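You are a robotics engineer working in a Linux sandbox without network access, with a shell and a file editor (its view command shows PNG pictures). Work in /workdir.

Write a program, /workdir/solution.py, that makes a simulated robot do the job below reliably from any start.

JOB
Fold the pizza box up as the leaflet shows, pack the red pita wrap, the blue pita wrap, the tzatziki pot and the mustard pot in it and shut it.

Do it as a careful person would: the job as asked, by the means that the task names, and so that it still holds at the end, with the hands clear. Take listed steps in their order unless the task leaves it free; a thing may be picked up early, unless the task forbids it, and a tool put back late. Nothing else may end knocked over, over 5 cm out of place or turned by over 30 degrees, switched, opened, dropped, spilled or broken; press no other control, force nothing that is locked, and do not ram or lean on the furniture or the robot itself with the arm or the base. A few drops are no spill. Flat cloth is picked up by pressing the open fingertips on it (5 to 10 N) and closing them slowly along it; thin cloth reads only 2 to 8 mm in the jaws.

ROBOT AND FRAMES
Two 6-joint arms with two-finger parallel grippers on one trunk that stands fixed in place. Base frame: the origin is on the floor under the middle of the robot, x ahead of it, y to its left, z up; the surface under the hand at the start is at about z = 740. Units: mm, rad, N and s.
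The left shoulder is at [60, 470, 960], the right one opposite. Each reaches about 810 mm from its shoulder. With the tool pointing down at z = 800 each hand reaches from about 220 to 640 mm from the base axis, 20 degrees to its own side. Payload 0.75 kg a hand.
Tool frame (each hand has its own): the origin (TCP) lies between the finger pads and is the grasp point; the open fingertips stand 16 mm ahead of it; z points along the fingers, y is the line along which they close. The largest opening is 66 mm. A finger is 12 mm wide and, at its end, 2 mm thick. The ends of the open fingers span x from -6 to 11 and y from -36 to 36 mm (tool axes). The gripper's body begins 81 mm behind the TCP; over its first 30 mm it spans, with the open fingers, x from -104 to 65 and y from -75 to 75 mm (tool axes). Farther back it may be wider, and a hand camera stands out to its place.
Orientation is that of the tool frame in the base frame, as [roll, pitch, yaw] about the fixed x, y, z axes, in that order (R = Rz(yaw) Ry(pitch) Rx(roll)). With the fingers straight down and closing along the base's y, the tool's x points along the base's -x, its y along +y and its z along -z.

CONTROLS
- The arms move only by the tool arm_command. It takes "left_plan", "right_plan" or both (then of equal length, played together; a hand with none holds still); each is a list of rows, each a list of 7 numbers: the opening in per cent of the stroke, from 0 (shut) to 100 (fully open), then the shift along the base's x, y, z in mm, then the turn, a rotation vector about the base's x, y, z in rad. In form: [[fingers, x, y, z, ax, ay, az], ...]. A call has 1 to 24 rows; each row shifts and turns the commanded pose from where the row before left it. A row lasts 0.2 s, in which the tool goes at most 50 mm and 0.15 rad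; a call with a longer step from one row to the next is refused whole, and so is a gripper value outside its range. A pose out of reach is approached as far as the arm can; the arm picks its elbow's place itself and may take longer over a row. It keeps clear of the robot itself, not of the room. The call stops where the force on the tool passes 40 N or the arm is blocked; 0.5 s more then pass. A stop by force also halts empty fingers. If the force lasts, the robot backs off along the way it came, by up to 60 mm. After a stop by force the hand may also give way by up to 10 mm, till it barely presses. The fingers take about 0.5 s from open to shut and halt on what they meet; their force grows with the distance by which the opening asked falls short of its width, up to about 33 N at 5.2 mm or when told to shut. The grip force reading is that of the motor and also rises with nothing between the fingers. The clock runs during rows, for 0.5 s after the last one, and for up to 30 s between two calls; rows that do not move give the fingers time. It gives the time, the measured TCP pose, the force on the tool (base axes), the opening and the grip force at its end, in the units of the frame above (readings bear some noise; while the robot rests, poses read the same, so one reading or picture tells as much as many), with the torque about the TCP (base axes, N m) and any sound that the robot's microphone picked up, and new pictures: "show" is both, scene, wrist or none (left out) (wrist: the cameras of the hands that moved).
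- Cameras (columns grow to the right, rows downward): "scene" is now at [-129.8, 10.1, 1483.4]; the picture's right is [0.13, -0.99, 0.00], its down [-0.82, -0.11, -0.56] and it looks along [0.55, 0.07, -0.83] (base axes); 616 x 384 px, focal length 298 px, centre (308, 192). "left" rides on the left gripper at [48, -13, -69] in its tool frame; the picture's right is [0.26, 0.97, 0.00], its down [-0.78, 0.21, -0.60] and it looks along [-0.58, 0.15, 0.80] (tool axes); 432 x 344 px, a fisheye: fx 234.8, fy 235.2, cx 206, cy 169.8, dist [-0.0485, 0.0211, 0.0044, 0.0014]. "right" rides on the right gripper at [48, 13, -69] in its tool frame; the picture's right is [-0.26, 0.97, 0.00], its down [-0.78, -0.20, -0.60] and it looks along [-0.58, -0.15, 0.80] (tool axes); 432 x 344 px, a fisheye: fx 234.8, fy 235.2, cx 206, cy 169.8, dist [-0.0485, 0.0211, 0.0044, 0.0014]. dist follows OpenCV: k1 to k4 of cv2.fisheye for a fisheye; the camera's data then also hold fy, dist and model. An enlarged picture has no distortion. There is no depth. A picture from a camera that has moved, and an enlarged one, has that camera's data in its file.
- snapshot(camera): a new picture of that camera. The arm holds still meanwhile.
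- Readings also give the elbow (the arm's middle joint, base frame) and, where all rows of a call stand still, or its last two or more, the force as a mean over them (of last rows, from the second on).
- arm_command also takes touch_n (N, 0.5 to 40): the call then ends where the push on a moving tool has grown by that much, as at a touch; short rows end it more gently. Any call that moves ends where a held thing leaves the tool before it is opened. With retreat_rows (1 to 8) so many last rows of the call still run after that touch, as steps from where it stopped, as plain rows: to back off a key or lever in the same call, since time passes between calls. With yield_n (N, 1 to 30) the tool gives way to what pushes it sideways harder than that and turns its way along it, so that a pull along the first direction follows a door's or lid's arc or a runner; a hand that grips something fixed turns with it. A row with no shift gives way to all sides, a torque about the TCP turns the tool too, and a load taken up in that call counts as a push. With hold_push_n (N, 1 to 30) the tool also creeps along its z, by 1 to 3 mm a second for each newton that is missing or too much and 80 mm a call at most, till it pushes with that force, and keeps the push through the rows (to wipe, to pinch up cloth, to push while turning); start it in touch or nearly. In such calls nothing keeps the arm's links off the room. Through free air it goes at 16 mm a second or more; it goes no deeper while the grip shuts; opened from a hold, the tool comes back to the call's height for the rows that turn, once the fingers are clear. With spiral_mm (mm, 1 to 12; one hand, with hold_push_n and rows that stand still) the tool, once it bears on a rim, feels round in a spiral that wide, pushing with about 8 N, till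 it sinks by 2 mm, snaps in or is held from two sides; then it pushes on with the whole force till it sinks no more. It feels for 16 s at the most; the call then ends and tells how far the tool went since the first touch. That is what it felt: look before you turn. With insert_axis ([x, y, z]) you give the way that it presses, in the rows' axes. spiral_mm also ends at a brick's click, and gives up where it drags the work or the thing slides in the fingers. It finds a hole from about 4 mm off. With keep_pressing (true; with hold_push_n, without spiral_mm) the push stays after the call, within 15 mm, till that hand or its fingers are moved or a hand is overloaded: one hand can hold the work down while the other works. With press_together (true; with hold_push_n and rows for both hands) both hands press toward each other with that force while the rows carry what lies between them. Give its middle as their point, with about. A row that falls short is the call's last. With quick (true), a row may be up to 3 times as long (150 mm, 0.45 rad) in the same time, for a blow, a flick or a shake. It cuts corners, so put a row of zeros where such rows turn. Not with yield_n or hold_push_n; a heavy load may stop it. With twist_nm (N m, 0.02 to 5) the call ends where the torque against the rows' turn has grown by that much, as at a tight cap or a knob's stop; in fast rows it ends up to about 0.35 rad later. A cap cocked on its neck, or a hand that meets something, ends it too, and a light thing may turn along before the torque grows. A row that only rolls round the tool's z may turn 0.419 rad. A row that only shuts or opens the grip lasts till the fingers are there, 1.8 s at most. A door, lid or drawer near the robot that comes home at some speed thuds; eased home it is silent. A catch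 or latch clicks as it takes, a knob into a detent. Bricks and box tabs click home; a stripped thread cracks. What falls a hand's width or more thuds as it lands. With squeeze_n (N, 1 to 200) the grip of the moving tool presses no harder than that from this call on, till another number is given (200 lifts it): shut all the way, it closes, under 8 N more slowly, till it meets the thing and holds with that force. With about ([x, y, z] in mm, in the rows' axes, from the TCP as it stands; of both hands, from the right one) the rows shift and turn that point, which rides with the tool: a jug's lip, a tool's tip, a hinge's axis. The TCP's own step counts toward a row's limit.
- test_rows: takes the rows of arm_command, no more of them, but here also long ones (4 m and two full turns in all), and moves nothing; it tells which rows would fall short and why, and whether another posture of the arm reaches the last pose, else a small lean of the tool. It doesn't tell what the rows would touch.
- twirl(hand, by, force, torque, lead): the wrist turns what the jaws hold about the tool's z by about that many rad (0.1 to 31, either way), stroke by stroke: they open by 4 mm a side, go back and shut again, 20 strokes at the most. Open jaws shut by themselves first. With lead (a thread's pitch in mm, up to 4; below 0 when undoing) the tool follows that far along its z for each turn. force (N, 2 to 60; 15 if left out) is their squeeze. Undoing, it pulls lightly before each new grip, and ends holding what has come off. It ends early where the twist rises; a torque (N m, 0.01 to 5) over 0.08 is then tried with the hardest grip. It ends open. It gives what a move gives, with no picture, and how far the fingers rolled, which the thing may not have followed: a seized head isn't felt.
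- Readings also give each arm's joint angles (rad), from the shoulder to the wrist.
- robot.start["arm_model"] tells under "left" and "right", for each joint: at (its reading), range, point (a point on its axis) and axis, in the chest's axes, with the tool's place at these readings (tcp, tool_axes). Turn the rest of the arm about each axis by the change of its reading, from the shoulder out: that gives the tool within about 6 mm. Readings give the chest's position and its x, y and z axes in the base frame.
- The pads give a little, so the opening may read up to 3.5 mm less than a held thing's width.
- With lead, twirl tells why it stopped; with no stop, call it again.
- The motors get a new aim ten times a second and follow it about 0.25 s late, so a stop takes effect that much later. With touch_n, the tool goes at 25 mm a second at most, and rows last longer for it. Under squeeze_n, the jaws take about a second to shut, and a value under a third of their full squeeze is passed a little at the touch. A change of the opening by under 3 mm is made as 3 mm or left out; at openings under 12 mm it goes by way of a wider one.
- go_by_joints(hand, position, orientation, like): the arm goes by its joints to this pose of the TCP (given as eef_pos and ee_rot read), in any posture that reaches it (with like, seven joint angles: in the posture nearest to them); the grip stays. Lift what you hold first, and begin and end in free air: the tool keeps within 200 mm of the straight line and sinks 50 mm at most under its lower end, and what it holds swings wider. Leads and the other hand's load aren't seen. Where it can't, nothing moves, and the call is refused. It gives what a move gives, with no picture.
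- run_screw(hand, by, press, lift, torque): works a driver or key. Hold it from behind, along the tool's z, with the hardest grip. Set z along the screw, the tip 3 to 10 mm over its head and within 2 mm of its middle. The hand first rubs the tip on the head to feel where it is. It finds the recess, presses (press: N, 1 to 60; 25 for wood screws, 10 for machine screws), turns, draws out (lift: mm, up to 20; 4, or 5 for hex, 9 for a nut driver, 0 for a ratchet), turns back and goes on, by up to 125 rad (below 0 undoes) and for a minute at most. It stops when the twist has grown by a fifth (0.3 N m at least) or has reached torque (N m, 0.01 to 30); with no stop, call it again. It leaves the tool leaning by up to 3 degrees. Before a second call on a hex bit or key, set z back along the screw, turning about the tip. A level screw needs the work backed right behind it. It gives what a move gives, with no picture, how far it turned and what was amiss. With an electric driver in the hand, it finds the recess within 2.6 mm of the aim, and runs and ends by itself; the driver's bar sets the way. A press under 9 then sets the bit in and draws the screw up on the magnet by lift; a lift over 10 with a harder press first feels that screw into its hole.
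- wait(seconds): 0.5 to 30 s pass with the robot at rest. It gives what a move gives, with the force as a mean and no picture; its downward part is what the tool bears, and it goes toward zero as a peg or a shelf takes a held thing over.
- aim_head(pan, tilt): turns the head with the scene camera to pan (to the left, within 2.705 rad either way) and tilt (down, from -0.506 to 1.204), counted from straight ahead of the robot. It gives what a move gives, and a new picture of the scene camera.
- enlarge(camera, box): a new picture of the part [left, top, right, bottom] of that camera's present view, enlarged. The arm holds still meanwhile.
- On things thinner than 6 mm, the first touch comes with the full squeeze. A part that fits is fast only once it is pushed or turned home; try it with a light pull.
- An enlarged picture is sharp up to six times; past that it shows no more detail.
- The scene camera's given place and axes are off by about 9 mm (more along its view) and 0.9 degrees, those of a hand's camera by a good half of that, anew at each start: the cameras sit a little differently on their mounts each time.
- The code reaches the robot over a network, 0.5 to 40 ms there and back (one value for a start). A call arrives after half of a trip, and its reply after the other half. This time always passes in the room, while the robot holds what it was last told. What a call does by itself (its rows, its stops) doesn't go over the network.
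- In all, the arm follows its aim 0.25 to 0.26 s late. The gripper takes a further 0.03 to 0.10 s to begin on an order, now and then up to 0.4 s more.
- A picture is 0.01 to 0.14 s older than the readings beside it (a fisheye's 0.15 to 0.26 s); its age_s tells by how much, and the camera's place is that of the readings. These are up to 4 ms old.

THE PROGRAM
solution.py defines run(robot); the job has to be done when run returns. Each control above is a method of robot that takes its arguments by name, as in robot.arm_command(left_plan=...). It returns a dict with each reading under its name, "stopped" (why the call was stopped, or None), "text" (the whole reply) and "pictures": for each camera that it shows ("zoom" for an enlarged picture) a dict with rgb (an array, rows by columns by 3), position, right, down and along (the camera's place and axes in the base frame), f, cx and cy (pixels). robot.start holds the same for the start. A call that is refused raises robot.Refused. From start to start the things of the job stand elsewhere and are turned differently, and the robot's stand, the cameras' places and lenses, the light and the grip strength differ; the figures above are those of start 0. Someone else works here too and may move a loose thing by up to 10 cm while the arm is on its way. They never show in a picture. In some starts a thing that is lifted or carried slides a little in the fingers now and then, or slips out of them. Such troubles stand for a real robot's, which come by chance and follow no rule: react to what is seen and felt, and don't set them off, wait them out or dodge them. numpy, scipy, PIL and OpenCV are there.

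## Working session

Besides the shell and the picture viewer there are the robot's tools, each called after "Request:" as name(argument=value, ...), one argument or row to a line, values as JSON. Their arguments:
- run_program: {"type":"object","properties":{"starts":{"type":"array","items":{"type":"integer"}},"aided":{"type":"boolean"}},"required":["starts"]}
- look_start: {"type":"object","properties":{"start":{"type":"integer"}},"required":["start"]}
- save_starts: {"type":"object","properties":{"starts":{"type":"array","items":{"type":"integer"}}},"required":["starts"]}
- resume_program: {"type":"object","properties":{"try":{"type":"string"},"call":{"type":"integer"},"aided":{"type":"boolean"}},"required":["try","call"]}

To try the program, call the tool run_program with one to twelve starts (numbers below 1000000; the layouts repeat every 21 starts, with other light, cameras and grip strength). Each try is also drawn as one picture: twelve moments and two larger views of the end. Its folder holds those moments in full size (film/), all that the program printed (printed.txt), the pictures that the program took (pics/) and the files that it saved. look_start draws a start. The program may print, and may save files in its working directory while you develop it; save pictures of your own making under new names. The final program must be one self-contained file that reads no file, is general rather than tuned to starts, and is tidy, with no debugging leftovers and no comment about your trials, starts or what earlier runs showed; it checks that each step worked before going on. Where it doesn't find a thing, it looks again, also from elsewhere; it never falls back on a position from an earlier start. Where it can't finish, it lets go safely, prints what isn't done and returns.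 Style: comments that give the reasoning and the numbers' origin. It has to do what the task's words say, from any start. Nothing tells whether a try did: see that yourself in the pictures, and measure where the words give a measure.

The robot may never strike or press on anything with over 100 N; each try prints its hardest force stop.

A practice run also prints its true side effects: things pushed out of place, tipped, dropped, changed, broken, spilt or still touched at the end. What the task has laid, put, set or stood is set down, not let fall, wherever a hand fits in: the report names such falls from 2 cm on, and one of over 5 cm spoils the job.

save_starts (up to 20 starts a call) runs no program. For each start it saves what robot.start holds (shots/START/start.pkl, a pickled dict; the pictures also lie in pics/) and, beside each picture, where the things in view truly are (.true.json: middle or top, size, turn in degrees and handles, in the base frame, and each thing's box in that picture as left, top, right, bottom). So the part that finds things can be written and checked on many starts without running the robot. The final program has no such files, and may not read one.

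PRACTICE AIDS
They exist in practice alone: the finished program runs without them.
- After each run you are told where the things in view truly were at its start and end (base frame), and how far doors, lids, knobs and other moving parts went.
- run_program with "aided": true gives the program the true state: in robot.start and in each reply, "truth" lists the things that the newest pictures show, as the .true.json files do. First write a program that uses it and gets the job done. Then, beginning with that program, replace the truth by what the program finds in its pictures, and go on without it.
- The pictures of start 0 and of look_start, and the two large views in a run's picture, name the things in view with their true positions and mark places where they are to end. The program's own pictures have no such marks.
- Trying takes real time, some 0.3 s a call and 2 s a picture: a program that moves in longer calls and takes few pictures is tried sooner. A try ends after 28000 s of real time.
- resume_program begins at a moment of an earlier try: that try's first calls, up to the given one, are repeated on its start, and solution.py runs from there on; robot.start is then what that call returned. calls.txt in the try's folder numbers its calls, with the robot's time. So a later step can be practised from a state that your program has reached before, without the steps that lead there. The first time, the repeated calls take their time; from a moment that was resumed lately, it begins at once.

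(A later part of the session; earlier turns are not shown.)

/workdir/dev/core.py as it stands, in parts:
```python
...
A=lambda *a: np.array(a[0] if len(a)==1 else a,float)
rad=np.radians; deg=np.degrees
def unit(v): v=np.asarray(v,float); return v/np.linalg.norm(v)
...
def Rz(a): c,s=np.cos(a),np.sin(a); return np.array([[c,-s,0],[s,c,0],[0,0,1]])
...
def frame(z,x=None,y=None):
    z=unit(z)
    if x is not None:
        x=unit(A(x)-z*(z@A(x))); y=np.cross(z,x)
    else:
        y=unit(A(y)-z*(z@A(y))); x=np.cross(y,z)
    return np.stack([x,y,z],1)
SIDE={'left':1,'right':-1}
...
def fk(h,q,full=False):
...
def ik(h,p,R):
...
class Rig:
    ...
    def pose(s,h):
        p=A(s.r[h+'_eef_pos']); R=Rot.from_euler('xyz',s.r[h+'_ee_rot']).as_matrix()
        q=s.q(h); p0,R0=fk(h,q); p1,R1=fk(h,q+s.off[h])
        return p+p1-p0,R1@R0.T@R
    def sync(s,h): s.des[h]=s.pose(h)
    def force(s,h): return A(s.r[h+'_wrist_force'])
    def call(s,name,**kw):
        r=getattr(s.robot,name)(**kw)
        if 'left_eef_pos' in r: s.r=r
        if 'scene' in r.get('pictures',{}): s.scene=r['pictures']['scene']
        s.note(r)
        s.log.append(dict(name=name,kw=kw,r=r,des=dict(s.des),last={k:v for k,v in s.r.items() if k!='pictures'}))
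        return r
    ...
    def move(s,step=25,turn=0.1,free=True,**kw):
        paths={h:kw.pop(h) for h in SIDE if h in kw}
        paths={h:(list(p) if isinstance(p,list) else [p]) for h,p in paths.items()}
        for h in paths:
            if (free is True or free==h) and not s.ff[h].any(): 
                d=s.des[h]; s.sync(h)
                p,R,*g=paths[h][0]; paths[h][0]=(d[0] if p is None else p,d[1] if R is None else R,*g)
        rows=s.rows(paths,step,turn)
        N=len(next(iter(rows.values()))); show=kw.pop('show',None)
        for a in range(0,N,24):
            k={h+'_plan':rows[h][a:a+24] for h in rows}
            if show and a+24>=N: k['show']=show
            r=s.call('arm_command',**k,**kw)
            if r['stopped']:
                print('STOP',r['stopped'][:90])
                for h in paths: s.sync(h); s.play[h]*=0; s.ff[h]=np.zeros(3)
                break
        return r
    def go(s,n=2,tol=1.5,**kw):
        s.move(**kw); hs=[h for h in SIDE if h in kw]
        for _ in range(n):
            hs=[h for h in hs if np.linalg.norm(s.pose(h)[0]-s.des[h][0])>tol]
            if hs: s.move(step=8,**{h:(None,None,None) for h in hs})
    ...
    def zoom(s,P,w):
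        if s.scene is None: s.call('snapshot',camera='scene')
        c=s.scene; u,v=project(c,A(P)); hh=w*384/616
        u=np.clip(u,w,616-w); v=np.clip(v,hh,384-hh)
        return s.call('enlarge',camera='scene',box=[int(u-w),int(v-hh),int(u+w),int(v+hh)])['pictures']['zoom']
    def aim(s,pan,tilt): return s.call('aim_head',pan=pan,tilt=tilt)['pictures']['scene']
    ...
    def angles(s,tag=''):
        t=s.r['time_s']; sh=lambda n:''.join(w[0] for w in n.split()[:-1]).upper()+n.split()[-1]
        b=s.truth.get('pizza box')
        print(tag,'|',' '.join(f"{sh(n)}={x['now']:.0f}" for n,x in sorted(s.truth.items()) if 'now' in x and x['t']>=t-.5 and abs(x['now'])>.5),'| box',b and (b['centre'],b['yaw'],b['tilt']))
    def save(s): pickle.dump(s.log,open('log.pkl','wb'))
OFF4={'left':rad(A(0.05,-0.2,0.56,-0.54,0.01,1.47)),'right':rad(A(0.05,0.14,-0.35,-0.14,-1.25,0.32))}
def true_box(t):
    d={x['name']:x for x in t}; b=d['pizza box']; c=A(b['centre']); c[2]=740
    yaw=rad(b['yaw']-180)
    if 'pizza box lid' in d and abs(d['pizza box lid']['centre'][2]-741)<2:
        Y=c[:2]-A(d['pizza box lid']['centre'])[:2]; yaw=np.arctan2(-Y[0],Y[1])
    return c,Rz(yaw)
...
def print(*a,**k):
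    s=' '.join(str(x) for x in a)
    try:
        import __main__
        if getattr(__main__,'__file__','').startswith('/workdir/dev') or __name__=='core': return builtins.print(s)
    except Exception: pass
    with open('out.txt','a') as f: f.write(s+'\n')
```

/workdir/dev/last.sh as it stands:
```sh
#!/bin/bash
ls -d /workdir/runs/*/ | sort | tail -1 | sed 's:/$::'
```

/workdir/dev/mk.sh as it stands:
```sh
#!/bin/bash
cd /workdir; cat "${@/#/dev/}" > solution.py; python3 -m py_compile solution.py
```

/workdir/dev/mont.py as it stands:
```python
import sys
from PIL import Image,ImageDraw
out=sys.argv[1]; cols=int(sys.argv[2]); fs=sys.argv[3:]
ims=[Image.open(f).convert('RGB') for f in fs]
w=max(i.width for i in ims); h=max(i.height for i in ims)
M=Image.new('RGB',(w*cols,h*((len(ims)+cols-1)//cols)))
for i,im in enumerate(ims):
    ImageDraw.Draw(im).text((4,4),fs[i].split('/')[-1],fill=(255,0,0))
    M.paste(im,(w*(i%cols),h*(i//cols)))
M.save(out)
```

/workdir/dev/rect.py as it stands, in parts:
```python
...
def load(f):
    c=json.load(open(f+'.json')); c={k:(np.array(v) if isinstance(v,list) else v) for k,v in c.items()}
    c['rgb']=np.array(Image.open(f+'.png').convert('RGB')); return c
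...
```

View /workdir/v/leaf.png

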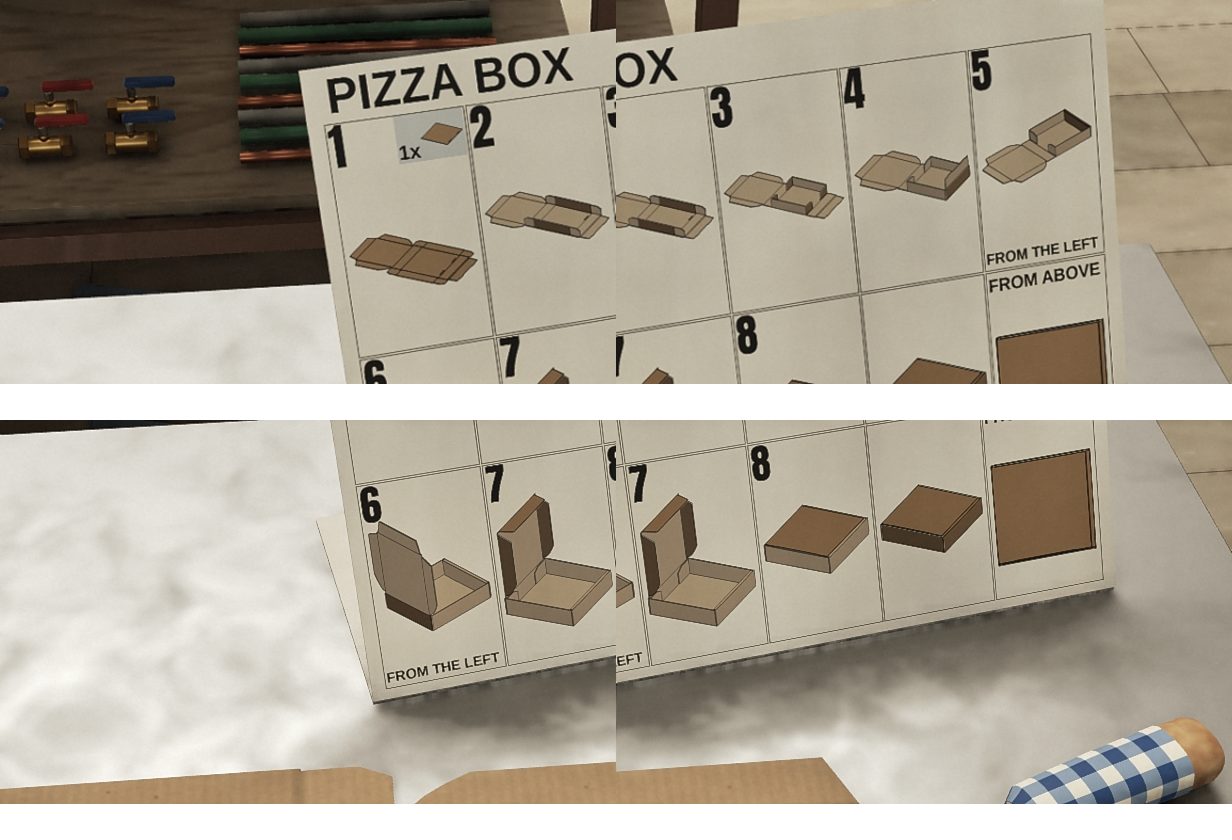

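```bash
cd /workdir; cat > dev/e9.py <<'EOF'
UPV=A(0,0,1)
def run(robot):
    g=Rig(robot,OFF4)
    try: job(g)
    finally: g.save()
def box(g):
    g.zoom(A(420,80,740),125); return true_box(g.log[-1]['r']['truth'])
def job(g):
    g.aim(0.2,0.95)
    c,Rb=box(g); B=(c,Rb); W=lambda *a:c+Rb@A(*a)
    TIP=A(2,0,16)
    RH=Rb@frame(A(.3,.95,0)*np.sin(rad(40))-UPV*np.cos(rad(40)),x=[-.3,-.95,0])
    hp=lambda z,F:(W(40,-80,z)-RH@TIP,RH,100,F)
    def P(th,r=38,off=0,tilt=35,F=0):
        t=rad(th); e=A(-np.cos(t),0,np.sin(t)); n=A(-np.sin(t),0,-np.cos(t))
        R=Rb@frame(A(np.sin(rad(tilt)),-.25,-np.cos(rad(tilt))),x=[-1,0,0])
        p=A(-101.5,0,1.6)+e*r+n*(4+off); p[2]=max(p[2],5)
        return (W(p)-R@TIP,R,0,F)
    def rep(tag):
        p,R=g.pose('left'); t=Rb.T@(p+R@TIP-c)-A(-101.5,0,1.6)
        print(tag,len(g.log),'th',g.truth['right side']['now'],'tip ang',deg(np.arctan2(t[2],-t[0])).round(),'r',np.hypot(t[0],t[2]).round(),'F',g.force('left'),g.force('right'),g.truth['pizza box']['centre'],g.truth['pizza box']['tilt'])
    s=P(10,75); 
    g.move(right=hp(100,0),left=(s[0]+UPV*100,s[1],0),squeeze_n=200)
    g.go(right=hp(15,0),left=(s[0]+UPV*5,s[1],0))
    g.move(right=[hp(3,0),hp(3,10)],step=5)
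    g.move(left=[s,P(15,40)],step=8,show='wrist'); rep('under')
    a=20
    for b in (75,90,105,120,135,150,165,175):
        tl=lambda th:np.interp(th,(90,150),(35,15))
        g.move(left=[P(th,tilt=tl(th)) for th in [*range(a,b,10),b]],step=8,show='wrist',free=False); rep(f'push {b}')
        if b in (120,175): g.zoom(W(-60,0,0),90)
        a=int(max(20,b*.7-45))
        g.move(left=[P(th,tilt=tl(th)) for th in [*range(b,a,-10),a]],step=8,show='wrist',free=False); rep(f'   back')
    g.zoom(W(-60,0,0),90)
EOF
dev/mk.sh core.py e9.py; sed -n 38,46p runs/023_start4/calls.txt | cut -c1-150
```

```text
38 66.7 s arm_command
39 69.2 s arm_command
40 72.6 s arm_command
41 72.6 s enlarge
42 103.1 s wait
43 103.2 s enlarge
```

Request:
resume_program(
  try="023_start4",
  call=42,
  aided=true,
)

```text
start 4: the program ran to its end; ended at 155 s after 27 calls; force stops 0; side effects: pita box is still touched; picture: runs/024_start4/film.png
truly, at the start (base frame, mm): pizza box middle [421.0, 130.0, 741.0], turned 180.0 degrees; red pita wrap middle [511.0, 491.0, 757.0], turned 43.0 degrees; pizza box inside top [421.0, 128.0, 743.0], turned 180.0 degrees; blue pita wrap middle [507.0, -371.0, 757.0], turned -161.0 degrees; tzatziki pot middle [343.0, 400.0, 756.0], turned -138.0 degrees; mustard pot middle [379.0, -352.0, 756.0], turned -132.0 degrees; pizza box right back ear middle [294.0, 0.0, 741.0], turned to 0.0 degrees (shut 90.0, open 0.0); pizza box back wall middle [420.0, -2.0, 741.0], turned to -0.0 degrees (shut 90.0, open 0.0); pizza box right lid wing middle [303.0, -130.0, 741.0], turned to 0.0 degrees (shut 90.0, open 0.0); pizza box lid middle [419.0, -128.0, 741.0], turned to 0.0 degrees (shut 90.0, open 0.0); pizza box right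 side middle [295.0, 130.0, 741.0], turned to 0.0 degrees (shut 90.0, open 0.0); pizza box left back ear middle [546.0, -2.0, 741.0], turned to 0.0 degrees (shut 90.0, open 0.0); pizza box left lid wing middle [536.0, -132.0, 741.0], turned to 0.0 degrees (shut 90.0, open 0.0); pizza box right front ear middle [296.0, 263.0, 741.0], turned to -0.0 degrees (shut 90.0, open 0.0); pizza box lid flap middle [418.0, -249.0, 741.0], turned to 0.0 degrees (shut 90.0, open 0.0); pizza box front wall middle [422.0, 261.0, 741.0], turned to -0.0 degrees (shut 90.0, open 0.0)
truly, at the end (base frame, mm): pizza box middle [432.0, 120.0, 741.0], turned 180.0 degrees; red pita wrap middle [511.0, 491.0, 757.0], turned 43.0 degrees; pizza box inside top [432.0, 119.0, 743.0], turned 180.0 degrees; blue pita wrap middle [507.0, -371.0, 757.0], turned -161.0 degrees; tzatziki pot middle [343.0, 400.0, 756.0], turned -138.0 degrees; mustard pot middle [379.0, -352.0, 756.0], turned -132.0 degrees; pizza box back wall middle [431.0, -11.0, 741.0], turned to 0.1 degrees (shut 90.0, open 0.0); pizza box right side middle [309.0, 121.0, 753.0], turned to 28.7 degrees (shut 90.0, open 0.0); pizza box left back ear middle [557.0, -11.0, 742.0], turned to 0.2 degrees (shut 90.0, open 0.0); pizza box left side middle [558.0, 120.0, 742.0], turned to 0.2 degrees (shut 90.0, open 0.0); pizza box right front ear middle [309.0, 253.0, 753.0], turned to 0.2 degrees (shut 90.0, open 0.0); pizza box right back ear middle [308.0, -10.0, 753.0], turned to 0.1 degrees (shut 90.0, open 0.0); pizza box lid middle [431.0, -137.0, 742.0], turned to -0.1 degrees (shut 90.0, open 0.0); pizza box left lid wing middle [547.0, -141.0, 741.0], turned to 0.0 degrees (shut 90.0, open 0.0); pizza box front wall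 middle [432.0, 252.0, 742.0], turned to 0.3 degrees (shut 90.0, open 0.0); pizza box right lid wing middle [314.0, -140.0, 742.0], turned to 0.2 degrees (shut 90.0, open 0.0)
truly, parts that move: pizza box right back ear turns from 90 (shut) to 0 (open) degrees: 0 at the start, 0 to 0.1 on the way, 0.1 at the end; pizza box back wall turns from 90 (shut) to 0 (open) degrees: -0 at the start, -0 to 0.1 on the way, 0.1 at the end; pizza box right lid wing turns from 90 (shut) to 0 (open) degrees: 0 at the start, 0 to 0.2 on the way, 0.2 at the end; pizza box lid turns from 90 (shut) to 0 (open) degrees: 0 at the start, -0.1 to 0 on the way, -0.1 at the end; pizza box right side turns from 90 (shut) to 0 (open) degrees: 0 at the start, 0 to 63.1 on the way, 28.7 at the end; pizza box left back ear turns from 90 (shut) to 0 (open) degrees: 0 at the start, 0 to 0.2 on the way, 0.2 at the end; pizza box left lid wing turns from 90 (shut) to 0 (open) degrees: 0 at the start, 0 to 0 on the way, 0 at the end; pizza box right front ear turns from 90 (shut) to 0 (open) degrees: -0 at the start, -0 to 0.3 on the way, 0.2 at the end
```

```bash
cd /workdir; cat $(dev/last.sh)/out.txt; ls $(dev/last.sh)/pics | grep zoom.png
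```

```text
under 8 th 28.7 tip ang 35.0 r 91.0 F [-0.7  0.4  2.6] [ 3.3  5.2 17.7] [432.0, 121.0, 741.0] 0
push 75 9 th 28.7 tip ang 59.0 r 96.0 F [-0.8  0.4 -2.6] [ 3.9  4.1 16.5] [432.0, 121.0, 741.0] 0
   back 10 th 28.7 tip ang 35.0 r 92.0 F [ 1.  -1.3  1.7] [ 4.2  3.4 17.1] [432.0, 121.0, 741.0] 0
push 90 11 th 28.7 tip ang 64.0 r 92.0 F [-0.8  1.7 -0.8] [ 3.9  3.8 16.6] [432.0, 121.0, 741.0] 0
   back 12 th 28.7 tip ang 35.0 r 92.0 F [ 0.3 -0.9  1.7] [ 3.8  2.9 16.7] [432.0, 121.0, 741.0] 0
push 105 13 th 28.7 tip ang 70.0 r 89.0 F [-0.9 -0.7 -2.4] [ 3.5  4.1 16.5] [432.0, 121.0, 741.0] 0
   back 14 th 28.7 tip ang 38.0 r 94.0 F [ 0.7 -1.   2.3] [ 3.2  3.6 17. ] [432.0, 120.0, 741.0] 0
push 120 15 th 28.7 tip ang 74.0 r 80.0 F [-1.9  3.5  1.5] [ 3.3  3.  17.3] [432.0, 120.0, 741.0] 0
   back 17 th 28.7 tip ang 42.0 r 96.0 F [ 0.8 -0.7  1.9] [ 3.4  2.7 16.6] [432.0, 120.0, 741.0] 0
push 135 18 th 28.7 tip ang 79.0 r 73.0 F [-3.5  4.5  0.2] [ 3.9  3.6 16.9] [432.0, 120.0, 741.0] 0
   back 19 th 28.7 tip ang 46.0 r 97.0 F [ 0.8 -0.7  2.3] [ 2.9  2.8 16.8] [432.0, 120.0, 741.0] 0
push 150 20 th 28.7 tip ang 83.0 r 65.0 F [-3.5  4.4  1. ] [ 2.1  2.4 16.2] [432.0, 120.0, 741.0] 0
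   back 21 th 28.7 tip ang 51.0 r 97.0 F [ 1.2 -0.9  1.8] [ 3.4  2.1 17.2] [432.0, 120.0, 741.0] 0
push 165 22 th 28.7 tip ang 85.0 r 56.0 F [-2.6  3.6  1.5] [ 2.4  2.7 17.8] [432.0, 120.0, 741.0] 0
   back 23 th 28.7 tip ang 55.0 r 96.0 F [0.1 0.1 2.6] [ 2.3  2.1 17.3] [432.0, 120.0, 741.0] 0
push 175 24 th 28.7 tip ang 87.0 r 50.0 F [-3.4  3.3  2.5] [ 3.   1.9 17.5] [432.0, 120.0, 741.0] 0
   back 26 th 28.7 tip ang 57.0 r 94.0 F [ 1.  -1.   2.1] [ 1.7  2.8 17. ] [432.0, 120.0, 741.0] 0
056_zoom.png
074_zoom.png
085_zoom.png
088_zoom.png
```

```bash
cd /workdir; python3 -c "
import pickle
L=pickle.load(open('runs/024_start4/log.pkl','rb'))
for i in (3,4,7,8): print(i,L[i]['name'],L[i]['r']['text'][:700],'\n')
"; python3 dev/mont.py v/a.png 2 runs/024_start4/pics/074_zoom.png runs/024_start4/film/$(ls runs/024_start4/film | tail -1)
```

```text
3 arm_command time_s: 109.9
left_eef_pos: [248.4, 124.5, 810.0]
left_ee_rot: [-2.812, 0.578, -2.978]
left_wrist_force: [-0.5, -1.5, 1.7]
left_wrist_torque: [0.07, -0.11, 0.1]
left_finger_gap: 0.0
left_grip_force: 25.6
left_joint angles: [1.321, 0.326, 0.0, 2.271, -1.375, 0.517, 2.618]
left_elbow: [98.0, 321.8, 1225.0]
left hand out of reach, approached as far as the arm can: row 3 (row 3: the arm would meet the robot's body; short by 16.0 mm and 0.0 rad)
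right_eef_pos: [462.3, 28.2, 787.7]
right_ee_rot: [3.119, 0.689, -1.867]
right_wrist_force: [0.8, -0.4, 1.2]
right_wrist_torque: [-0.07, 0.09, 0.1]
right_finger_gap: 65.9
right_grip_force: 0.2
right_joint angles: [0.794, 0.899, 0.0, 1.227, 0.709, 0.501, - 

4 arm_command time_s: 110.6
left_eef_pos: [248.2, 124.7, 809.1]
left_ee_rot: [-2.81, 0.576, -2.974]
left_wrist_force: [0.8, -0.5, 2.1]
left_wrist_torque: [0.03, -0.07, 0.07]
left_finger_gap: 0.0
left_grip_force: 26.3
left_joint angles: [1.321, 0.328, 0.0, 2.271, -1.379, 0.517, 2.625]
left_elbow: [98.0, 321.8, 1225.0]
left hand out of reach, approached as far as the arm can: row 1 (row 1: the arm would meet the robot's body; short by 7.0 mm and 0.0 rad)
right_eef_pos: [462.1, 27.3, 783.5]
right_ee_rot: [3.117, 0.681, -1.878]
right_wrist_force: [-2.0, -2.6, 2.2]
right_wrist_torque: [-0.04, 0.14, 0.07]
right_finger_gap: 65.9
right_grip_force: 0.1
right_joint angles: [0.796, 0.906, 0.0, 1.227, 0.696, 0.496, - 

7 arm_command time_s: 114.2
left_eef_pos: [248.2, 125.5, 808.5]
left_ee_rot: [-2.812, 0.574, -2.974]
left_wrist_force: [-0.7, 0.4, 2.6]
left_wrist_torque: [0.03, -0.1, 0.04]
left_finger_gap: 0.0
left_grip_force: 25.9
left_joint angles: [1.319, 0.33, 0.0, 2.272, -1.379, 0.517, 2.625]
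left_elbow: [98.0, 321.0, 1225.1]
left hand out of reach, approached as far as the arm can: row 1 (row 1: the arm would meet the robot's body; short by 7.0 mm and 0.0 rad)
right_eef_pos: [463.5, 29.5, 759.3]
right_ee_rot: [3.131, 0.699, -1.874]
right_wrist_force: [3.3, 5.2, 17.7]
right_wrist_torque: [0.2, 0.09, 0.2]
right_finger_gap: 65.9
right_grip_force: 0.1
right_joint angles: [0.798, 0.958, 0.0, 1.223, 0.784, 0.44, -1.107] 

8 arm_command time_s: 116.1
left_eef_pos: [274.0, 127.1, 838.4]
left_ee_rot: [-2.822, 0.578, -2.981]
left_wrist_force: [-0.8, 0.4, -2.6]
left_wrist_torque: [0.06, -0.1, 0.06]
left_finger_gap: 0.0
left_grip_force: 25.9
left_joint angles: [1.241, 0.253, 0.0, 2.238, -1.22, 0.51, 2.365]
left_elbow: [103.0, 343.8, 1236.0]
right_eef_pos: [463.4, 29.4, 759.3]
right_ee_rot: [3.131, 0.699, -1.874]
right_wrist_force: [3.9, 4.1, 16.5]
right_wrist_torque: [0.19, 0.07, 0.13]
right_finger_gap: 65.9
right_grip_force: 0.0
right_joint angles: [0.798, 0.956, 0.0, 1.223, 0.784, 0.44, -1.105]
right_elbow: [255.3, -269.8, 1083.9]
left joints allow a turn about the tool's z of: [5.411, -0.698]
chest position: [-0.1, -0.0, 960. 
```

View /workdir/runs/024_start4/film.png

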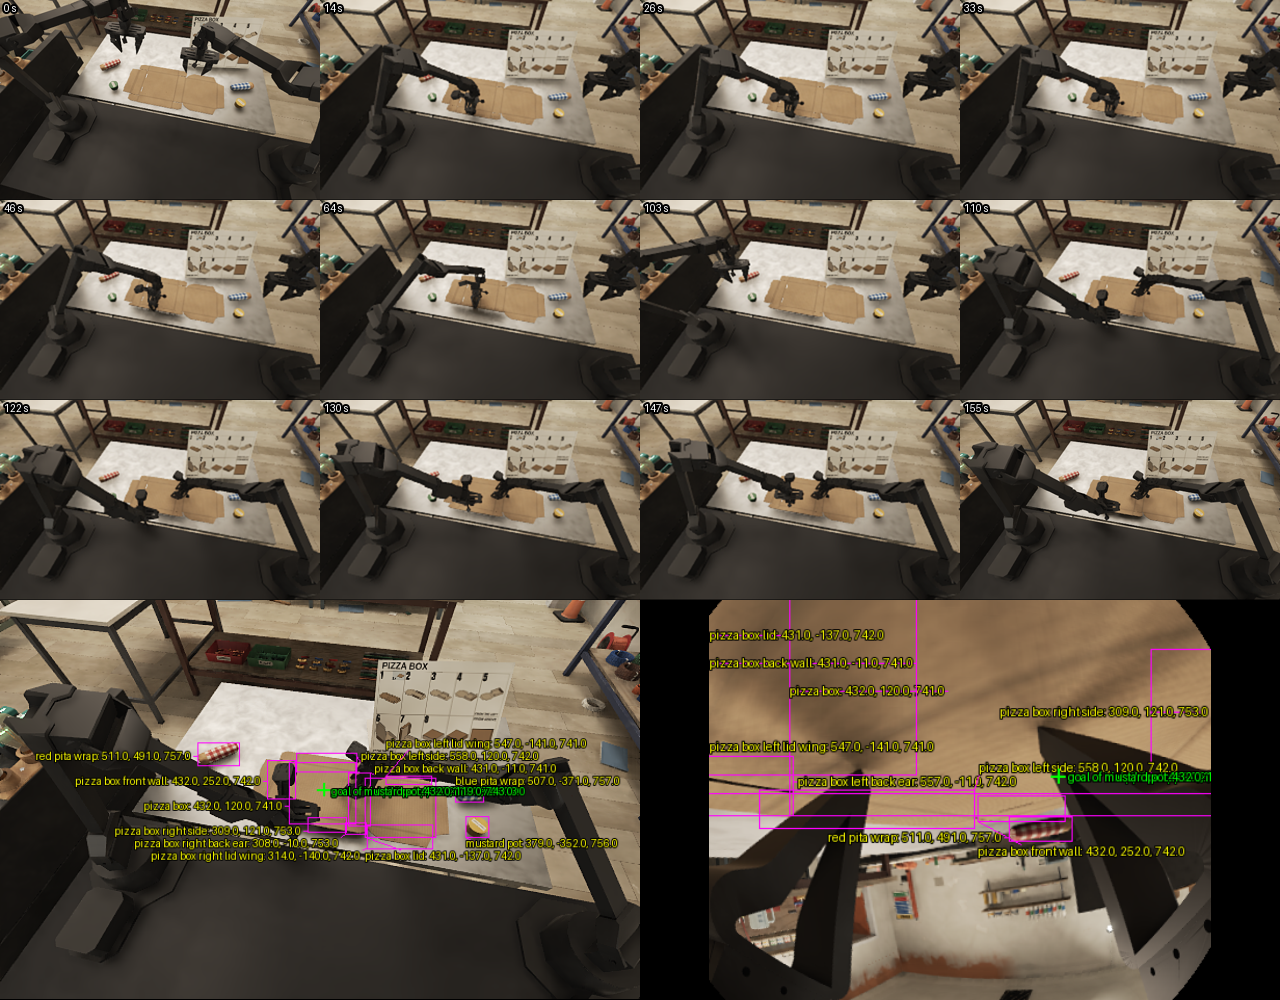

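```bash
cd /workdir; python3 - <<'EOF'
s=open('dev/core.py').read()
s=s.replace("""            if r['stopped']:
                print('STOP',r['stopped'][:90])""","""            if 'out of reach' in r['text'] and not r['stopped']: r['stopped']=[l for l in r['text'].split('\\n') if 'out of reach' in l][0].replace('out of reach, approached as far as the arm can','')
            if r['stopped']:
                print('STOP',r['stopped'][:120])""")
open('dev/core.py','w').write(s)
s=open('dev/e9.py').read()
s=s.replace("tilt=35,F=0","tilt=10,F=0").replace("(35,15)","(10,10)").replace("r=38,off=0","r=43,off=0").replace("s=P(10,75)","s=P(5,58)").replace("P(15,40)","P(15,46)").replace("A(-101.5,0,1.6)+e*r+n*(4+off)","A(-101.5,0,1.6)+e*(r if th<80 else 38)+n*(6+off)")
open('dev/e9.py','w').write(s)
EOF
dev/mk.sh core.py e9.py
```

```text
(no output)
```

Request:
resume_program(
  try="023_start4",
  call=42,
  aided=true,
)

```text
start 4: the program ran to its end; ended at 158 s after 27 calls; force stops 0; side effects: pita box is still touched; picture: runs/025_start4/film.png
truly, at the start (base frame, mm): pizza box middle [421.0, 130.0, 741.0], turned 180.0 degrees; red pita wrap middle [511.0, 491.0, 757.0], turned 43.0 degrees; pizza box inside top [421.0, 128.0, 743.0], turned 180.0 degrees; blue pita wrap middle [507.0, -371.0, 757.0], turned -161.0 degrees; tzatziki pot middle [343.0, 400.0, 756.0], turned -138.0 degrees; mustard pot middle [379.0, -352.0, 756.0], turned -132.0 degrees; pizza box right back ear middle [294.0, 0.0, 741.0], turned to 0.0 degrees (shut 90.0, open 0.0); pizza box back wall middle [420.0, -2.0, 741.0], turned to -0.0 degrees (shut 90.0, open 0.0); pizza box right lid wing middle [303.0, -130.0, 741.0], turned to 0.0 degrees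 (shut 90.0, open 0.0); pizza box lid middle [419.0, -128.0, 741.0], turned to 0.0 degrees (shut 90.0, open 0.0); pizza box right side middle [295.0, 130.0, 741.0], turned to 0.0 degrees (shut 90.0, open 0.0); pizza box left back ear middle [546.0, -2.0, 741.0], turned to 0.0 degrees (shut 90.0, open 0.0); pizza box left lid wing middle [536.0, -132.0, 741.0], turned to 0.0 degrees (shut 90.0, open 0.0); pizza box right front ear middle [296.0, 263.0, 741.0], turned to -0.0 degrees (shut 90.0, open 0.0); pizza box lid flap middle [418.0, -249.0, 741.0], turned to 0.0 degrees (shut 90.0, open 0.0); pizza box front wall middle [422.0, 261.0, 741.0], turned to -0.0 degrees (shut 90.0, open 0.0)
truly, at the end (base frame, mm): pizza box middle [436.0, 114.0, 741.0], turned 179.0 degrees; red pita wrap middle [511.0, 491.0, 757.0], turned 43.0 degrees; pizza box inside top [436.0, 112.0, 743.0], turned 179.0 degrees; blue pita wrap middle [507.0, -371.0, 757.0], turned -161.0 degrees; tzatziki pot middle [343.0, 400.0, 756.0], turned -138.0 degrees; mustard pot middle [379.0, -352.0, 756.0], turned -132.0 degrees; pizza box right side middle [332.0, 116.0, 766.0], turned to 84.2 degrees (shut 90.0, open 0.0); pizza box back wall middle [434.0, -17.0, 742.0], turned to 0.2 degrees (shut 90.0, open 0.0); pizza box left back ear middle [560.0, -19.0, 742.0], turned to 0.2 degrees (shut 90.0, open 0.0); pizza box right front ear middle [319.0, 244.0, 764.0], turned to -31.9 degrees (shut 90.0, open 0.0); pizza box left side middle [562.0, 112.0, 742.0], turned to 0.2 degrees (shut 90.0, open 0.0); pizza box right back ear middle [315.0, -10.0, 764.0], turned to -32.0 degrees (shut 90.0, open 0.0); pizza box lid middle [431.0, -143.0, 742.0], turned to -0.2 degrees (shut 90.0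, open 0.0); pizza box front wall middle [439.0, 245.0, 742.0], turned to 0.3 degrees (shut 90.0, open 0.0); pizza box left lid wing middle [548.0, -149.0, 742.0], turned to 0.0 degrees (shut 90.0, open 0.0); pizza box wall top middle [439.0, 273.0, 742.0], turned to -0.1 degrees (shut 90.0, open 0.0)
truly, parts that move: pizza box right back ear turns from 90 (shut) to 0 (open) degrees: 0 at the start, -40.1 to 0.1 on the way, -32 at the end; pizza box back wall turns from 90 (shut) to 0 (open) degrees: -0 at the start, -0 to 0.2 on the way, 0.2 at the end; pizza box right lid wing turns from 90 (shut) to 0 (open) degrees: 0 at the start, 0 to 0.2 on the way, 0.2 at the end; pizza box lid turns from 90 (shut) to 0 (open) degrees: 0 at the start, -0.2 to 0 on the way, -0.2 at the end; pizza box right side turns from 90 (shut) to 0 (open) degrees: 0 at the start, 0 to 151.1 on the way, 84.2 at the end; pizza box left back ear turns from 90 (shut) to 0 (open) degrees: 0 at the start, 0 to 0.2 on the way, 0.2 at the end; pizza box left lid wing turns from 90 (shut) to 0 (open) degrees: 0 at the start, 0 to 0 on the way, 0 at the end; pizza box right front ear turns from 90 (shut) to 0 (open) degrees: -0 at the start, -40.2 to 0.2 on the way, -31.9 at the end
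```

```bash
cd /workdir; cat $(dev/last.sh)/out.txt; ls $(dev/last.sh)/pics | grep zoom.png
```

```text
under 8 th 28.0 tip ang 4.0 r 54.0 F [-10.5   7.5   5.5] [ 5.6  4.9 16.4] [431.0, 119.0, 741.0] 0
push 75 9 th 73.4 tip ang 54.0 r 40.0 F [-5.3  0.5 -6.7] [ 6.7  5.3 16. ] [432.0, 118.0, 741.0] 0
   back 10 th 28.6 tip ang 9.0 r 52.0 F [-8.6  1.4  8. ] [ 5.9  4.5 16. ] [432.0, 118.0, 741.0] 0
push 90 11 th 88.9 tip ang 75.0 r 36.0 F [-7.7  6.8  3.7] [ 5.3  3.7 16.8] [432.0, 118.0, 741.0] 0
   back 12 th 26.9 tip ang 8.0 r 52.0 F [-8.8  2.3  7.8] [ 4.9  3.4 15.6] [432.0, 118.0, 741.0] 0
push 105 13 th 99.5 tip ang 89.0 r 35.0 F [-8.1  5.7  4.3] [ 4.7  3.9 16.8] [432.0, 117.0, 741.0] 0
   back 14 th 37.8 tip ang 18.0 r 49.0 F [-5.7  0.2  7.7] [ 5.7  4.7 15.9] [433.0, 117.0, 741.0] 0
push 120 15 th 111.8 tip ang 102.0 r 34.0 F [-8.2  3.2  2.5] [ 4.   4.1 17.3] [433.0, 117.0, 741.0] 0
   back 17 th 56.1 tip ang 29.0 r 44.0 F [ 0.9 -0.2  2.2] [ 4.   1.3 17.2] [433.0, 117.0, 741.0] 0
push 135 18 th 128.3 tip ang 120.0 r 35.0 F [-7.   3.   5.3] [ 4.2  4.  16.6] [433.0, 117.0, 741.0] 0
   back 19 th 64.9 tip ang 39.0 r 43.0 F [-1.   0.1  2.4] [ 2.7  1.9 17. ] [433.0, 117.0, 741.0] 0
push 150 20 th 139.5 tip ang 133.0 r 33.0 F [-11.8   8.2  10.2] [ 3.5  3.4 14.9] [433.0, 117.0, 741.0] 0
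   back 21 th 72.5 tip ang 47.0 r 42.0 F [ 2.8 -1.8  0.7] [ 3.   1.3 17.2] [433.0, 117.0, 741.0] 0
push 165 22 th 145.9 tip ang 143.0 r 36.0 F [-15.5  12.7  19.6] [ 2.9  1.1 17.2] [435.0, 116.0, 741.0] 0
   back 23 th 78.5 tip ang 61.0 r 43.0 F [ 3.  -3.8 -2.1] [ 1.8 -1.4 18.5] [435.0, 116.0, 741.0] 0
push 175 24 th 150.8 tip ang 151.0 r 36.0 F [-17.9  15.2  24.5] [ 3.7 -0.6 18.5] [436.0, 114.0, 741.0] 0
   back 26 th 84.3 tip ang 67.0 r 41.0 F [ 3.8 -4.6 -1.5] [ 1.5 -3.3 19.7] [436.0, 114.0, 741.0] 0
057_zoom.png
075_zoom.png
086_zoom.png
089_zoom.png
```

```bash
cd /workdir; python3 - <<'EOF'
s=open('dev/e9.py').read()
i=s.index("    a=20")
s=s[:i]+'''    a=20
    for b,w,n in ((100,0,1),(100,0,4),(100,10,1),(100,30,1),(100,90,1),(130,0,1),(130,30,1)):
      for k in range(n):
        g.move(left=[P(th) for th in [*range(a,b,10),b]],step=8,show='wrist',free=False); rep(f'push {b}')
        for _ in range(int(np.ceil(w/30))): g.call('wait',seconds=min(w,30))
        if w: g.call('snapshot',camera='left'); rep(f'held {w}')
        a=30
        g.move(left=[P(th,off=6*(th==a)) for th in [*range(b,a,-10),a]],step=8,show='wrist',free=False); rep(f'   back')
'''
open('dev/e10.py','w').write(s)
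EOF
dev/mk.sh core.py e10.py
```

```text
(no output)
```

Request:
resume_program(
  try="023_start4",
  call=42,
  aided=true,
)

```text
start 4: the program ran to its end; ended at 329 s after 38 calls; force stops 0; side effects: pita box is still touched; picture: runs/026_start4/film.png
truly, at the start (base frame, mm): pizza box middle [421.0, 130.0, 741.0], turned 180.0 degrees; red pita wrap middle [511.0, 491.0, 757.0], turned 43.0 degrees; pizza box inside top [421.0, 128.0, 743.0], turned 180.0 degrees; blue pita wrap middle [507.0, -371.0, 757.0], turned -161.0 degrees; tzatziki pot middle [343.0, 400.0, 756.0], turned -138.0 degrees; mustard pot middle [379.0, -352.0, 756.0], turned -132.0 degrees; pizza box right back ear middle [294.0, 0.0, 741.0], turned to 0.0 degrees (shut 90.0, open 0.0); pizza box back wall middle [420.0, -2.0, 741.0], turned to -0.0 degrees (shut 90.0, open 0.0); pizza box right lid wing middle [303.0, -130.0, 741.0], turned to 0.0 degrees (shut 90.0, open 0.0); pizza box lid middle [419.0, -128.0, 741.0], turned to 0.0 degrees (shut 90.0, open 0.0); pizza box right side middle [295.0, 130.0, 741.0], turned to 0.0 degrees (shut 90.0, open 0.0); pizza box left back ear middle [546.0, -2.0, 741.0], turned to 0.0 degrees (shut 90.0, open 0.0); pizza box left lid wing middle [536.0, -132.0, 741.0], turned to 0.0 degrees (shut 90.0, open 0.0); pizza box right front ear middle [296.0, 263.0, 741.0], turned to -0.0 degrees (shut 90.0, open 0.0); pizza box lid flap middle [418.0, -249.0, 741.0], turned to 0.0 degrees (shut 90.0, open 0.0); pizza box front wall middle [422.0, 261.0, 741.0], turned to -0.0 degrees (shut 90.0, open 0.0)
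truly, at the end (base frame, mm): pizza box middle [433.0, 116.0, 741.0], turned 179.0 degrees; red pita wrap middle [511.0, 491.0, 757.0], turned 43.0 degrees; pizza box inside top [433.0, 115.0, 743.0], turned 179.0 degrees; blue pita wrap middle [507.0, -371.0, 757.0], turned -161.0 degrees; tzatziki pot middle [343.0, 400.0, 756.0], turned -138.0 degrees; mustard pot middle [379.0, -352.0, 756.0], turned -132.0 degrees; pizza box right side middle [325.0, 118.0, 765.0], turned to 75.6 degrees (shut 90.0, open 0.0); pizza box back wall middle [431.0, -15.0, 741.0], turned to 0.1 degrees (shut 90.0, open 0.0); pizza box left back ear middle [557.0, -16.0, 742.0], turned to 0.2 degrees (shut 90.0, open 0.0); pizza box left side middle [559.0, 115.0, 742.0], turned to 0.2 degrees (shut 90.0, open 0.0); pizza box right front ear middle [327.0, 250.0, 765.0], turned to 0.2 degrees (shut 90.0, open 0.0); pizza box right back ear middle [323.0, -13.0, 765.0], turned to 0.1 degrees (shut 90.0, open 0.0); pizza box lid middle [429.0, -141.0, 742.0], turned to -0.1 degrees (shut 90.0, open 0.0); pizza box left lid wing middle [546.0, -146.0, 741.0], turned to 0.0 degrees (shut 90.0, open 0.0); pizza box front wall middle [435.0, 248.0, 742.0], turned to 0.1 degrees (shut 90.0, open 0.0); pizza box wall top middle [435.0, 276.0, 742.0], turned to -0.1 degrees (shut 90.0, open 0.0)
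truly, parts that move: pizza box right back ear turns from 90 (shut) to 0 (open) degrees: 0 at the start, 0 to 0.1 on the way, 0.1 at the end; pizza box back wall turns from 90 (shut) to 0 (open) degrees: -0 at the start, -0 to 0.1 on the way, 0.1 at the end; pizza box right lid wing turns from 90 (shut) to 0 (open) degrees: 0 at the start, 0 to 0.2 on the way, 0.2 at the end; pizza box lid turns from 90 (shut) to 0 (open) degrees: 0 at the start, -0.1 to 0 on the way, -0.1 at the end; pizza box right side turns from 90 (shut) to 0 (open) degrees: 0 at the start, 0 to 127.6 on the way, 75.6 at the end; pizza box left back ear turns from 90 (shut) to 0 (open) degrees: 0 at the start, 0 to 0.2 on the way, 0.2 at the end; pizza box left lid wing turns from 90 (shut) to 0 (open) degrees: 0 at the start, 0 to 0 on the way, 0 at the end; pizza box right front ear turns from 90 (shut) to 0 (open) degrees: -0 at the start, -0 to 0.2 on the way, 0.2 at the end
```

```bash
cd /workdir; cat $(dev/last.sh)/out.txt | cut -c1-75
```

```text
under 8 th 28.0 tip ang 4.0 r 54.0 F [-10.5   7.5   5.5] [ 5.6  4.9 16.4] [
push 100 9 th 94.8 tip ang 80.0 r 34.0 F [-8.4  4.4  0.5] [ 6.9  5.3 15.6] 
   back 10 th 30.6 tip ang 12.0 r 52.0 F [-7.9  2.5  8.5] [ 5.9  4.7 15.8] 
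push 100 11 th 96.2 tip ang 84.0 r 36.0 F [-7.3  4.7  2.2] [ 5.4  3.9 16.5]
   back 12 th 31.2 tip ang 12.0 r 51.0 F [-7.1  1.2  7.8] [ 5.7  4.  15.3] 
push 100 13 th 95.0 tip ang 82.0 r 35.0 F [-7.4  4.5  1.4] [ 4.6  3.7 17.5]
   back 14 th 31.5 tip ang 13.0 r 51.0 F [-5.9  0.2  7.5] [ 5.6  4.5 16. ] 
push 100 15 th 95.8 tip ang 83.0 r 36.0 F [-6.6  3.7  2.3] [ 3.8  3.1 15.7]
   back 16 th 32.5 tip ang 13.0 r 51.0 F [-4.8  1.1  7.9] [ 5.3  4.2 14.6] 
push 100 17 th 95.7 tip ang 84.0 r 36.0 F [-6.8  5.3  1.7] [ 2.9  3.2 16.8]
   back 18 th 32.9 tip ang 13.0 r 50.0 F [-5.6  0.6  7.1] [ 4.4  3.6 15.1] 
push 100 19 th 95.8 tip ang 84.0 r 36.0 F [-7.5  4.9  2.3] [ 3.9  3.1 16.9]
held 10 21 th 98.3 tip ang 88.0 r 36.0 F [-4.9  3.3  1.7] [ 2.   2.  17.4] 
   back 22 th 57.1 tip ang 13.0 r 46.0 F [ 0.8 -1.2  2.4] [ 2.3  1.8 18. ] 
push 100 23 th 96.0 tip ang 84.0 r 36.0 F [-7.2  4.1  2.4] [ 3.3  2.5 15.8]
held 30 25 th 99.6 tip ang 89.0 r 35.0 F [-4.7  2.7  3.7] [ 2.4  0.4 17.6] 
   back 26 th 58.1 tip ang 13.0 r 47.0 F [ 1.  -0.4  2.5] [ 1.8  0.4 18.2] 
push 100 27 th 96.6 tip ang 85.0 r 36.0 F [-6.9  3.7  2.7] [ 3.2  1.3 16.2]
held 90 31 th 99.7 tip ang 89.0 r 34.0 F [-3.9 -0.1  2.6] [ 1.7  0.6 17.7] 
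   back 32 th 58.2 tip ang 13.0 r 46.0 F [ 1.6 -0.8  1.7] [ 0.7  0.4 18.4] 
push 130 33 th 122.4 tip ang 114.0 r 34.0 F [-8.1  3.5  4.5] [ 2.3  1.1 17.
   back 34 th 63.6 tip ang 12.0 r 46.0 F [ 0.2 -0.6  2.1] [ 0.7  0.4 17.7] 
push 130 35 th 123.0 tip ang 115.0 r 34.0 F [-8.5  3.5  4.7] [ 2.7  1.7 16.
held 30 37 th 127.6 tip ang 120.0 r 35.0 F [-3.   0.3  3.7] [ 1.6  0.6 18.5
   back 38 th 75.6 tip ang 13.0 r 46.0 F [ 0.8 -1.   2.1] [ 1.  -1.5 17.5] 
```

```bash
cd /workdir; cat > dev/f1.py <<'EOF'
UPV=A(0,0,1); EX=A(1,0,0); EY=A(0,1,0); TIP=A(2,0,16)
def tool(lean,tilt,x=None,y=None):
    """fingers pointing down and, by tilt degrees, towards lean"""
    return frame(unit(A(*lean,0))*np.sin(rad(tilt))-UPV*np.cos(rad(tilt)),x=None if x is None else A(*x,0),y=None if y is None else A(*y,0))
def halfw(R,o,s): return abs(R[:,0]@o)*(5+.30*s)+abs(R[:,1]@o)*(2+.39*s)
def low(R): return 5*abs(R[2,0])+2*abs(R[2,1])
class Job:
    def __init__(s,g): s.g=g; s.c=None
    def look(s):
        s.g.zoom(A(420,60,740),125); t=s.g.log[-1]['r']['truth']; d={x['name']:x for x in t}
        s.c,s.Rb=true_box(t)
        for x in t:
            if 'axis' in x and x['name'].split('box ')[1] in ('front wall','back wall','lid'):
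                a=A(x['axis']); a*=np.sign(a@s.Rb[:,0]); y=np.arctan2(a[1],a[0])
                if 'pizza box lid' not in d or abs(d['pizza box lid']['centre'][2]-741)>=2: s.Rb=Rz((y+rad(d['pizza box']['yaw']-180+360*(d['pizza box']['yaw']<0)))/2)
                break
        s.g.angles('look')
    def W(s,p,R,grip=0,F=0,pt=TIP):
        R=s.Rb@R; return (s.c+s.Rb@A(p)-R@pt,R,grip,F if np.isscalar(F) else s.Rb@F)
    def tip(s,h,pt=TIP):
        p,R=s.g.pose(h); return s.Rb.T@(p+R@pt-s.c)
    def rep(s,tag,h):
        g=s.g; g.angles(f"{tag} #{len(g.log)} tip={s.tip(h)} F={s.Rb.T@g.force(h)} gap={g.r[h+'_finger_gap']}")
    def travel(s,**to):
        g=s.g; P={}
        for h,(p,R,grip,*_) in to.items():
            g.sync(h); p0,R0=g.des[h]; zs=880; a=A(*p0[:2],max(p0[2],zs)); b=A(*p[:2],max(p[2],zs))
            qa,qb=ik(h,a,R0),ik(h,b,R); n=int(max(np.abs(qa-qb).max()/.12,np.linalg.norm(a-b)/35))+1
            P[h]=[(a,R0,None,0)]+[(*fk(h,qa+(qb-qa)*k/n),grip,0) for k in range(1,n+1)]+[(p,R,grip,0)]
        g.move(step=42,turn=.14,**P)
        g.go(**{h:(None,None,None) for h in to})
    def hold(s,h,at,R,F=10):
        s.travel(**{h:s.W((*at,20),R)}); z=3.2+low(R)
        s.g.move(step=6,**{h:[s.W((*at,z),R),s.W((*at,z),R,0,F)]})
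    def lift(s,h,dz=30):
        g=s.g; p,R=g.des[h]; g.move(free=False,step=12,**{h:[(p,R,None,0),(p+UPV*dz,R,None,0)]})
    def wait(s,t): s.g.call('wait',seconds=t)
    def arc(s,H,o,L,R,th,depth,out=0,F=(0,0)):
        t=rad(th); e=o*np.cos(t)+UPV*np.sin(t); n=o*np.sin(t)-UPV*np.cos(t)
        side=-R[:,2]*depth-o*halfw(R,o,depth); end=-o*halfw(R,o,0)-UPV*low(R)*.5
        p=H+e*(L+out)+n*1.6-side
        if (p+end-H)@n<1.6: p=p+n*(1.6-(p+end-H)@n); p=p+e*(L+out-depth-(p+end-H)@e)
        p[2]=max(p[2],low(R)+2)
        return s.W(p,R,0,-e*F[0]-n*F[1])
    def pry(s,h,H,o,L,R,top=50,N=8):
        g=s.g; w=halfw(R,o,3.2)+max(0,R[:,2]@o)*3.2; z=low(R)
        P=lambda th,out,Fr,Fz:s.W(A(*H[:2],z)+o*((L+out)*np.cos(rad(th))+w)+UPV*L*np.sin(rad(th)),R,0,-(o*np.cos(rad(th))+UPV*np.sin(rad(th)))*Fr-UPV*Fz)
        a=P(0,9,0,0); s.travel(**{h:(a[0]+UPV*12,a[1],0)})
        g.move(step=4,show='wrist',**{h:[a,P(0,9,0,1),P(0,0,2,1),P(0,0,N,1),P(0,0,N,0)]}); s.rep('edge',h)
        g.move(free=False,show='wrist',**{h:[P(t,0,N,0) for t in (1,2,3,4,6,8,10,12,15,18,21,24,27,30)]}); s.rep('pry30',h)
        g.move(free=False,show='wrist',**{h:[P(t,0,N,0) for t in range(34,top+1,4)]}); s.rep('pry',h)
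        s.wait(5)
        g.move(free=False,show='wrist',step=8,**{h:[P(top,0,0,0),P(top-10,4,0,0),P(top-20,10,0,0),P(8,12,0,0)]}); s.rep('off',h)
    def fold(s,h,H,o,L,R,a=28,b=128,depth=15):
        g=s.g; P=lambda th,out=0,F=(0,0):s.arc(H,o,L,R,th,depth,out,F)
        g.move(step=6,show='wrist',**{h:[P(a,10),P(a,0,(3,0))]+[P(t,0,(np.interp(t,(60,80),(3,0)),np.interp(t,(a,b),(1,4)))) for t in [*range(a+6,b,6),b]]}); s.rep('fold',h)
        s.wait(7); g.call('snapshot',camera=h); s.rep('held',h)
        g.move(step=8,free=False,show='wrist',**{h:[P(t) for t in range(b,55,-12)]}); s.rep('back',h)
        s.lift(h,60)
    def sides(s):
        s.hold('right',(0,-80),tool((.3,.95),35,x=(-.3,-.95))); s.look()
        for sg,R in ((-1,tool((0,-1),15,x=(-1,0))),(1,tool((0,-1),28,x=(1,0)))):
            H=A(sg*101.5,15,1.6); s.pry('left',H,sg*EX,49.7,R); s.fold('left',H,sg*EX,49.7,R)
        s.lift('right'); s.park(); s.look()
    def park(s,*hs):
        s.travel(**{h:(A(330,470*SIDE[h],950),tool((1,0),0,x=(-1,0)),0) for h in hs or SIDE})
def run(robot):
    g=Rig(robot,OFF4); j=Job(g)
    try: job(g,j)
    finally: g.save()
EOF
cat > dev/j.py <<'EOF'
def job(g,j):
    g.aim(0.2,0.95); j.park(); j.look(); j.sides()
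EOF
dev/mk.sh core.py f1.py j.py
```

```text
(no output)
```

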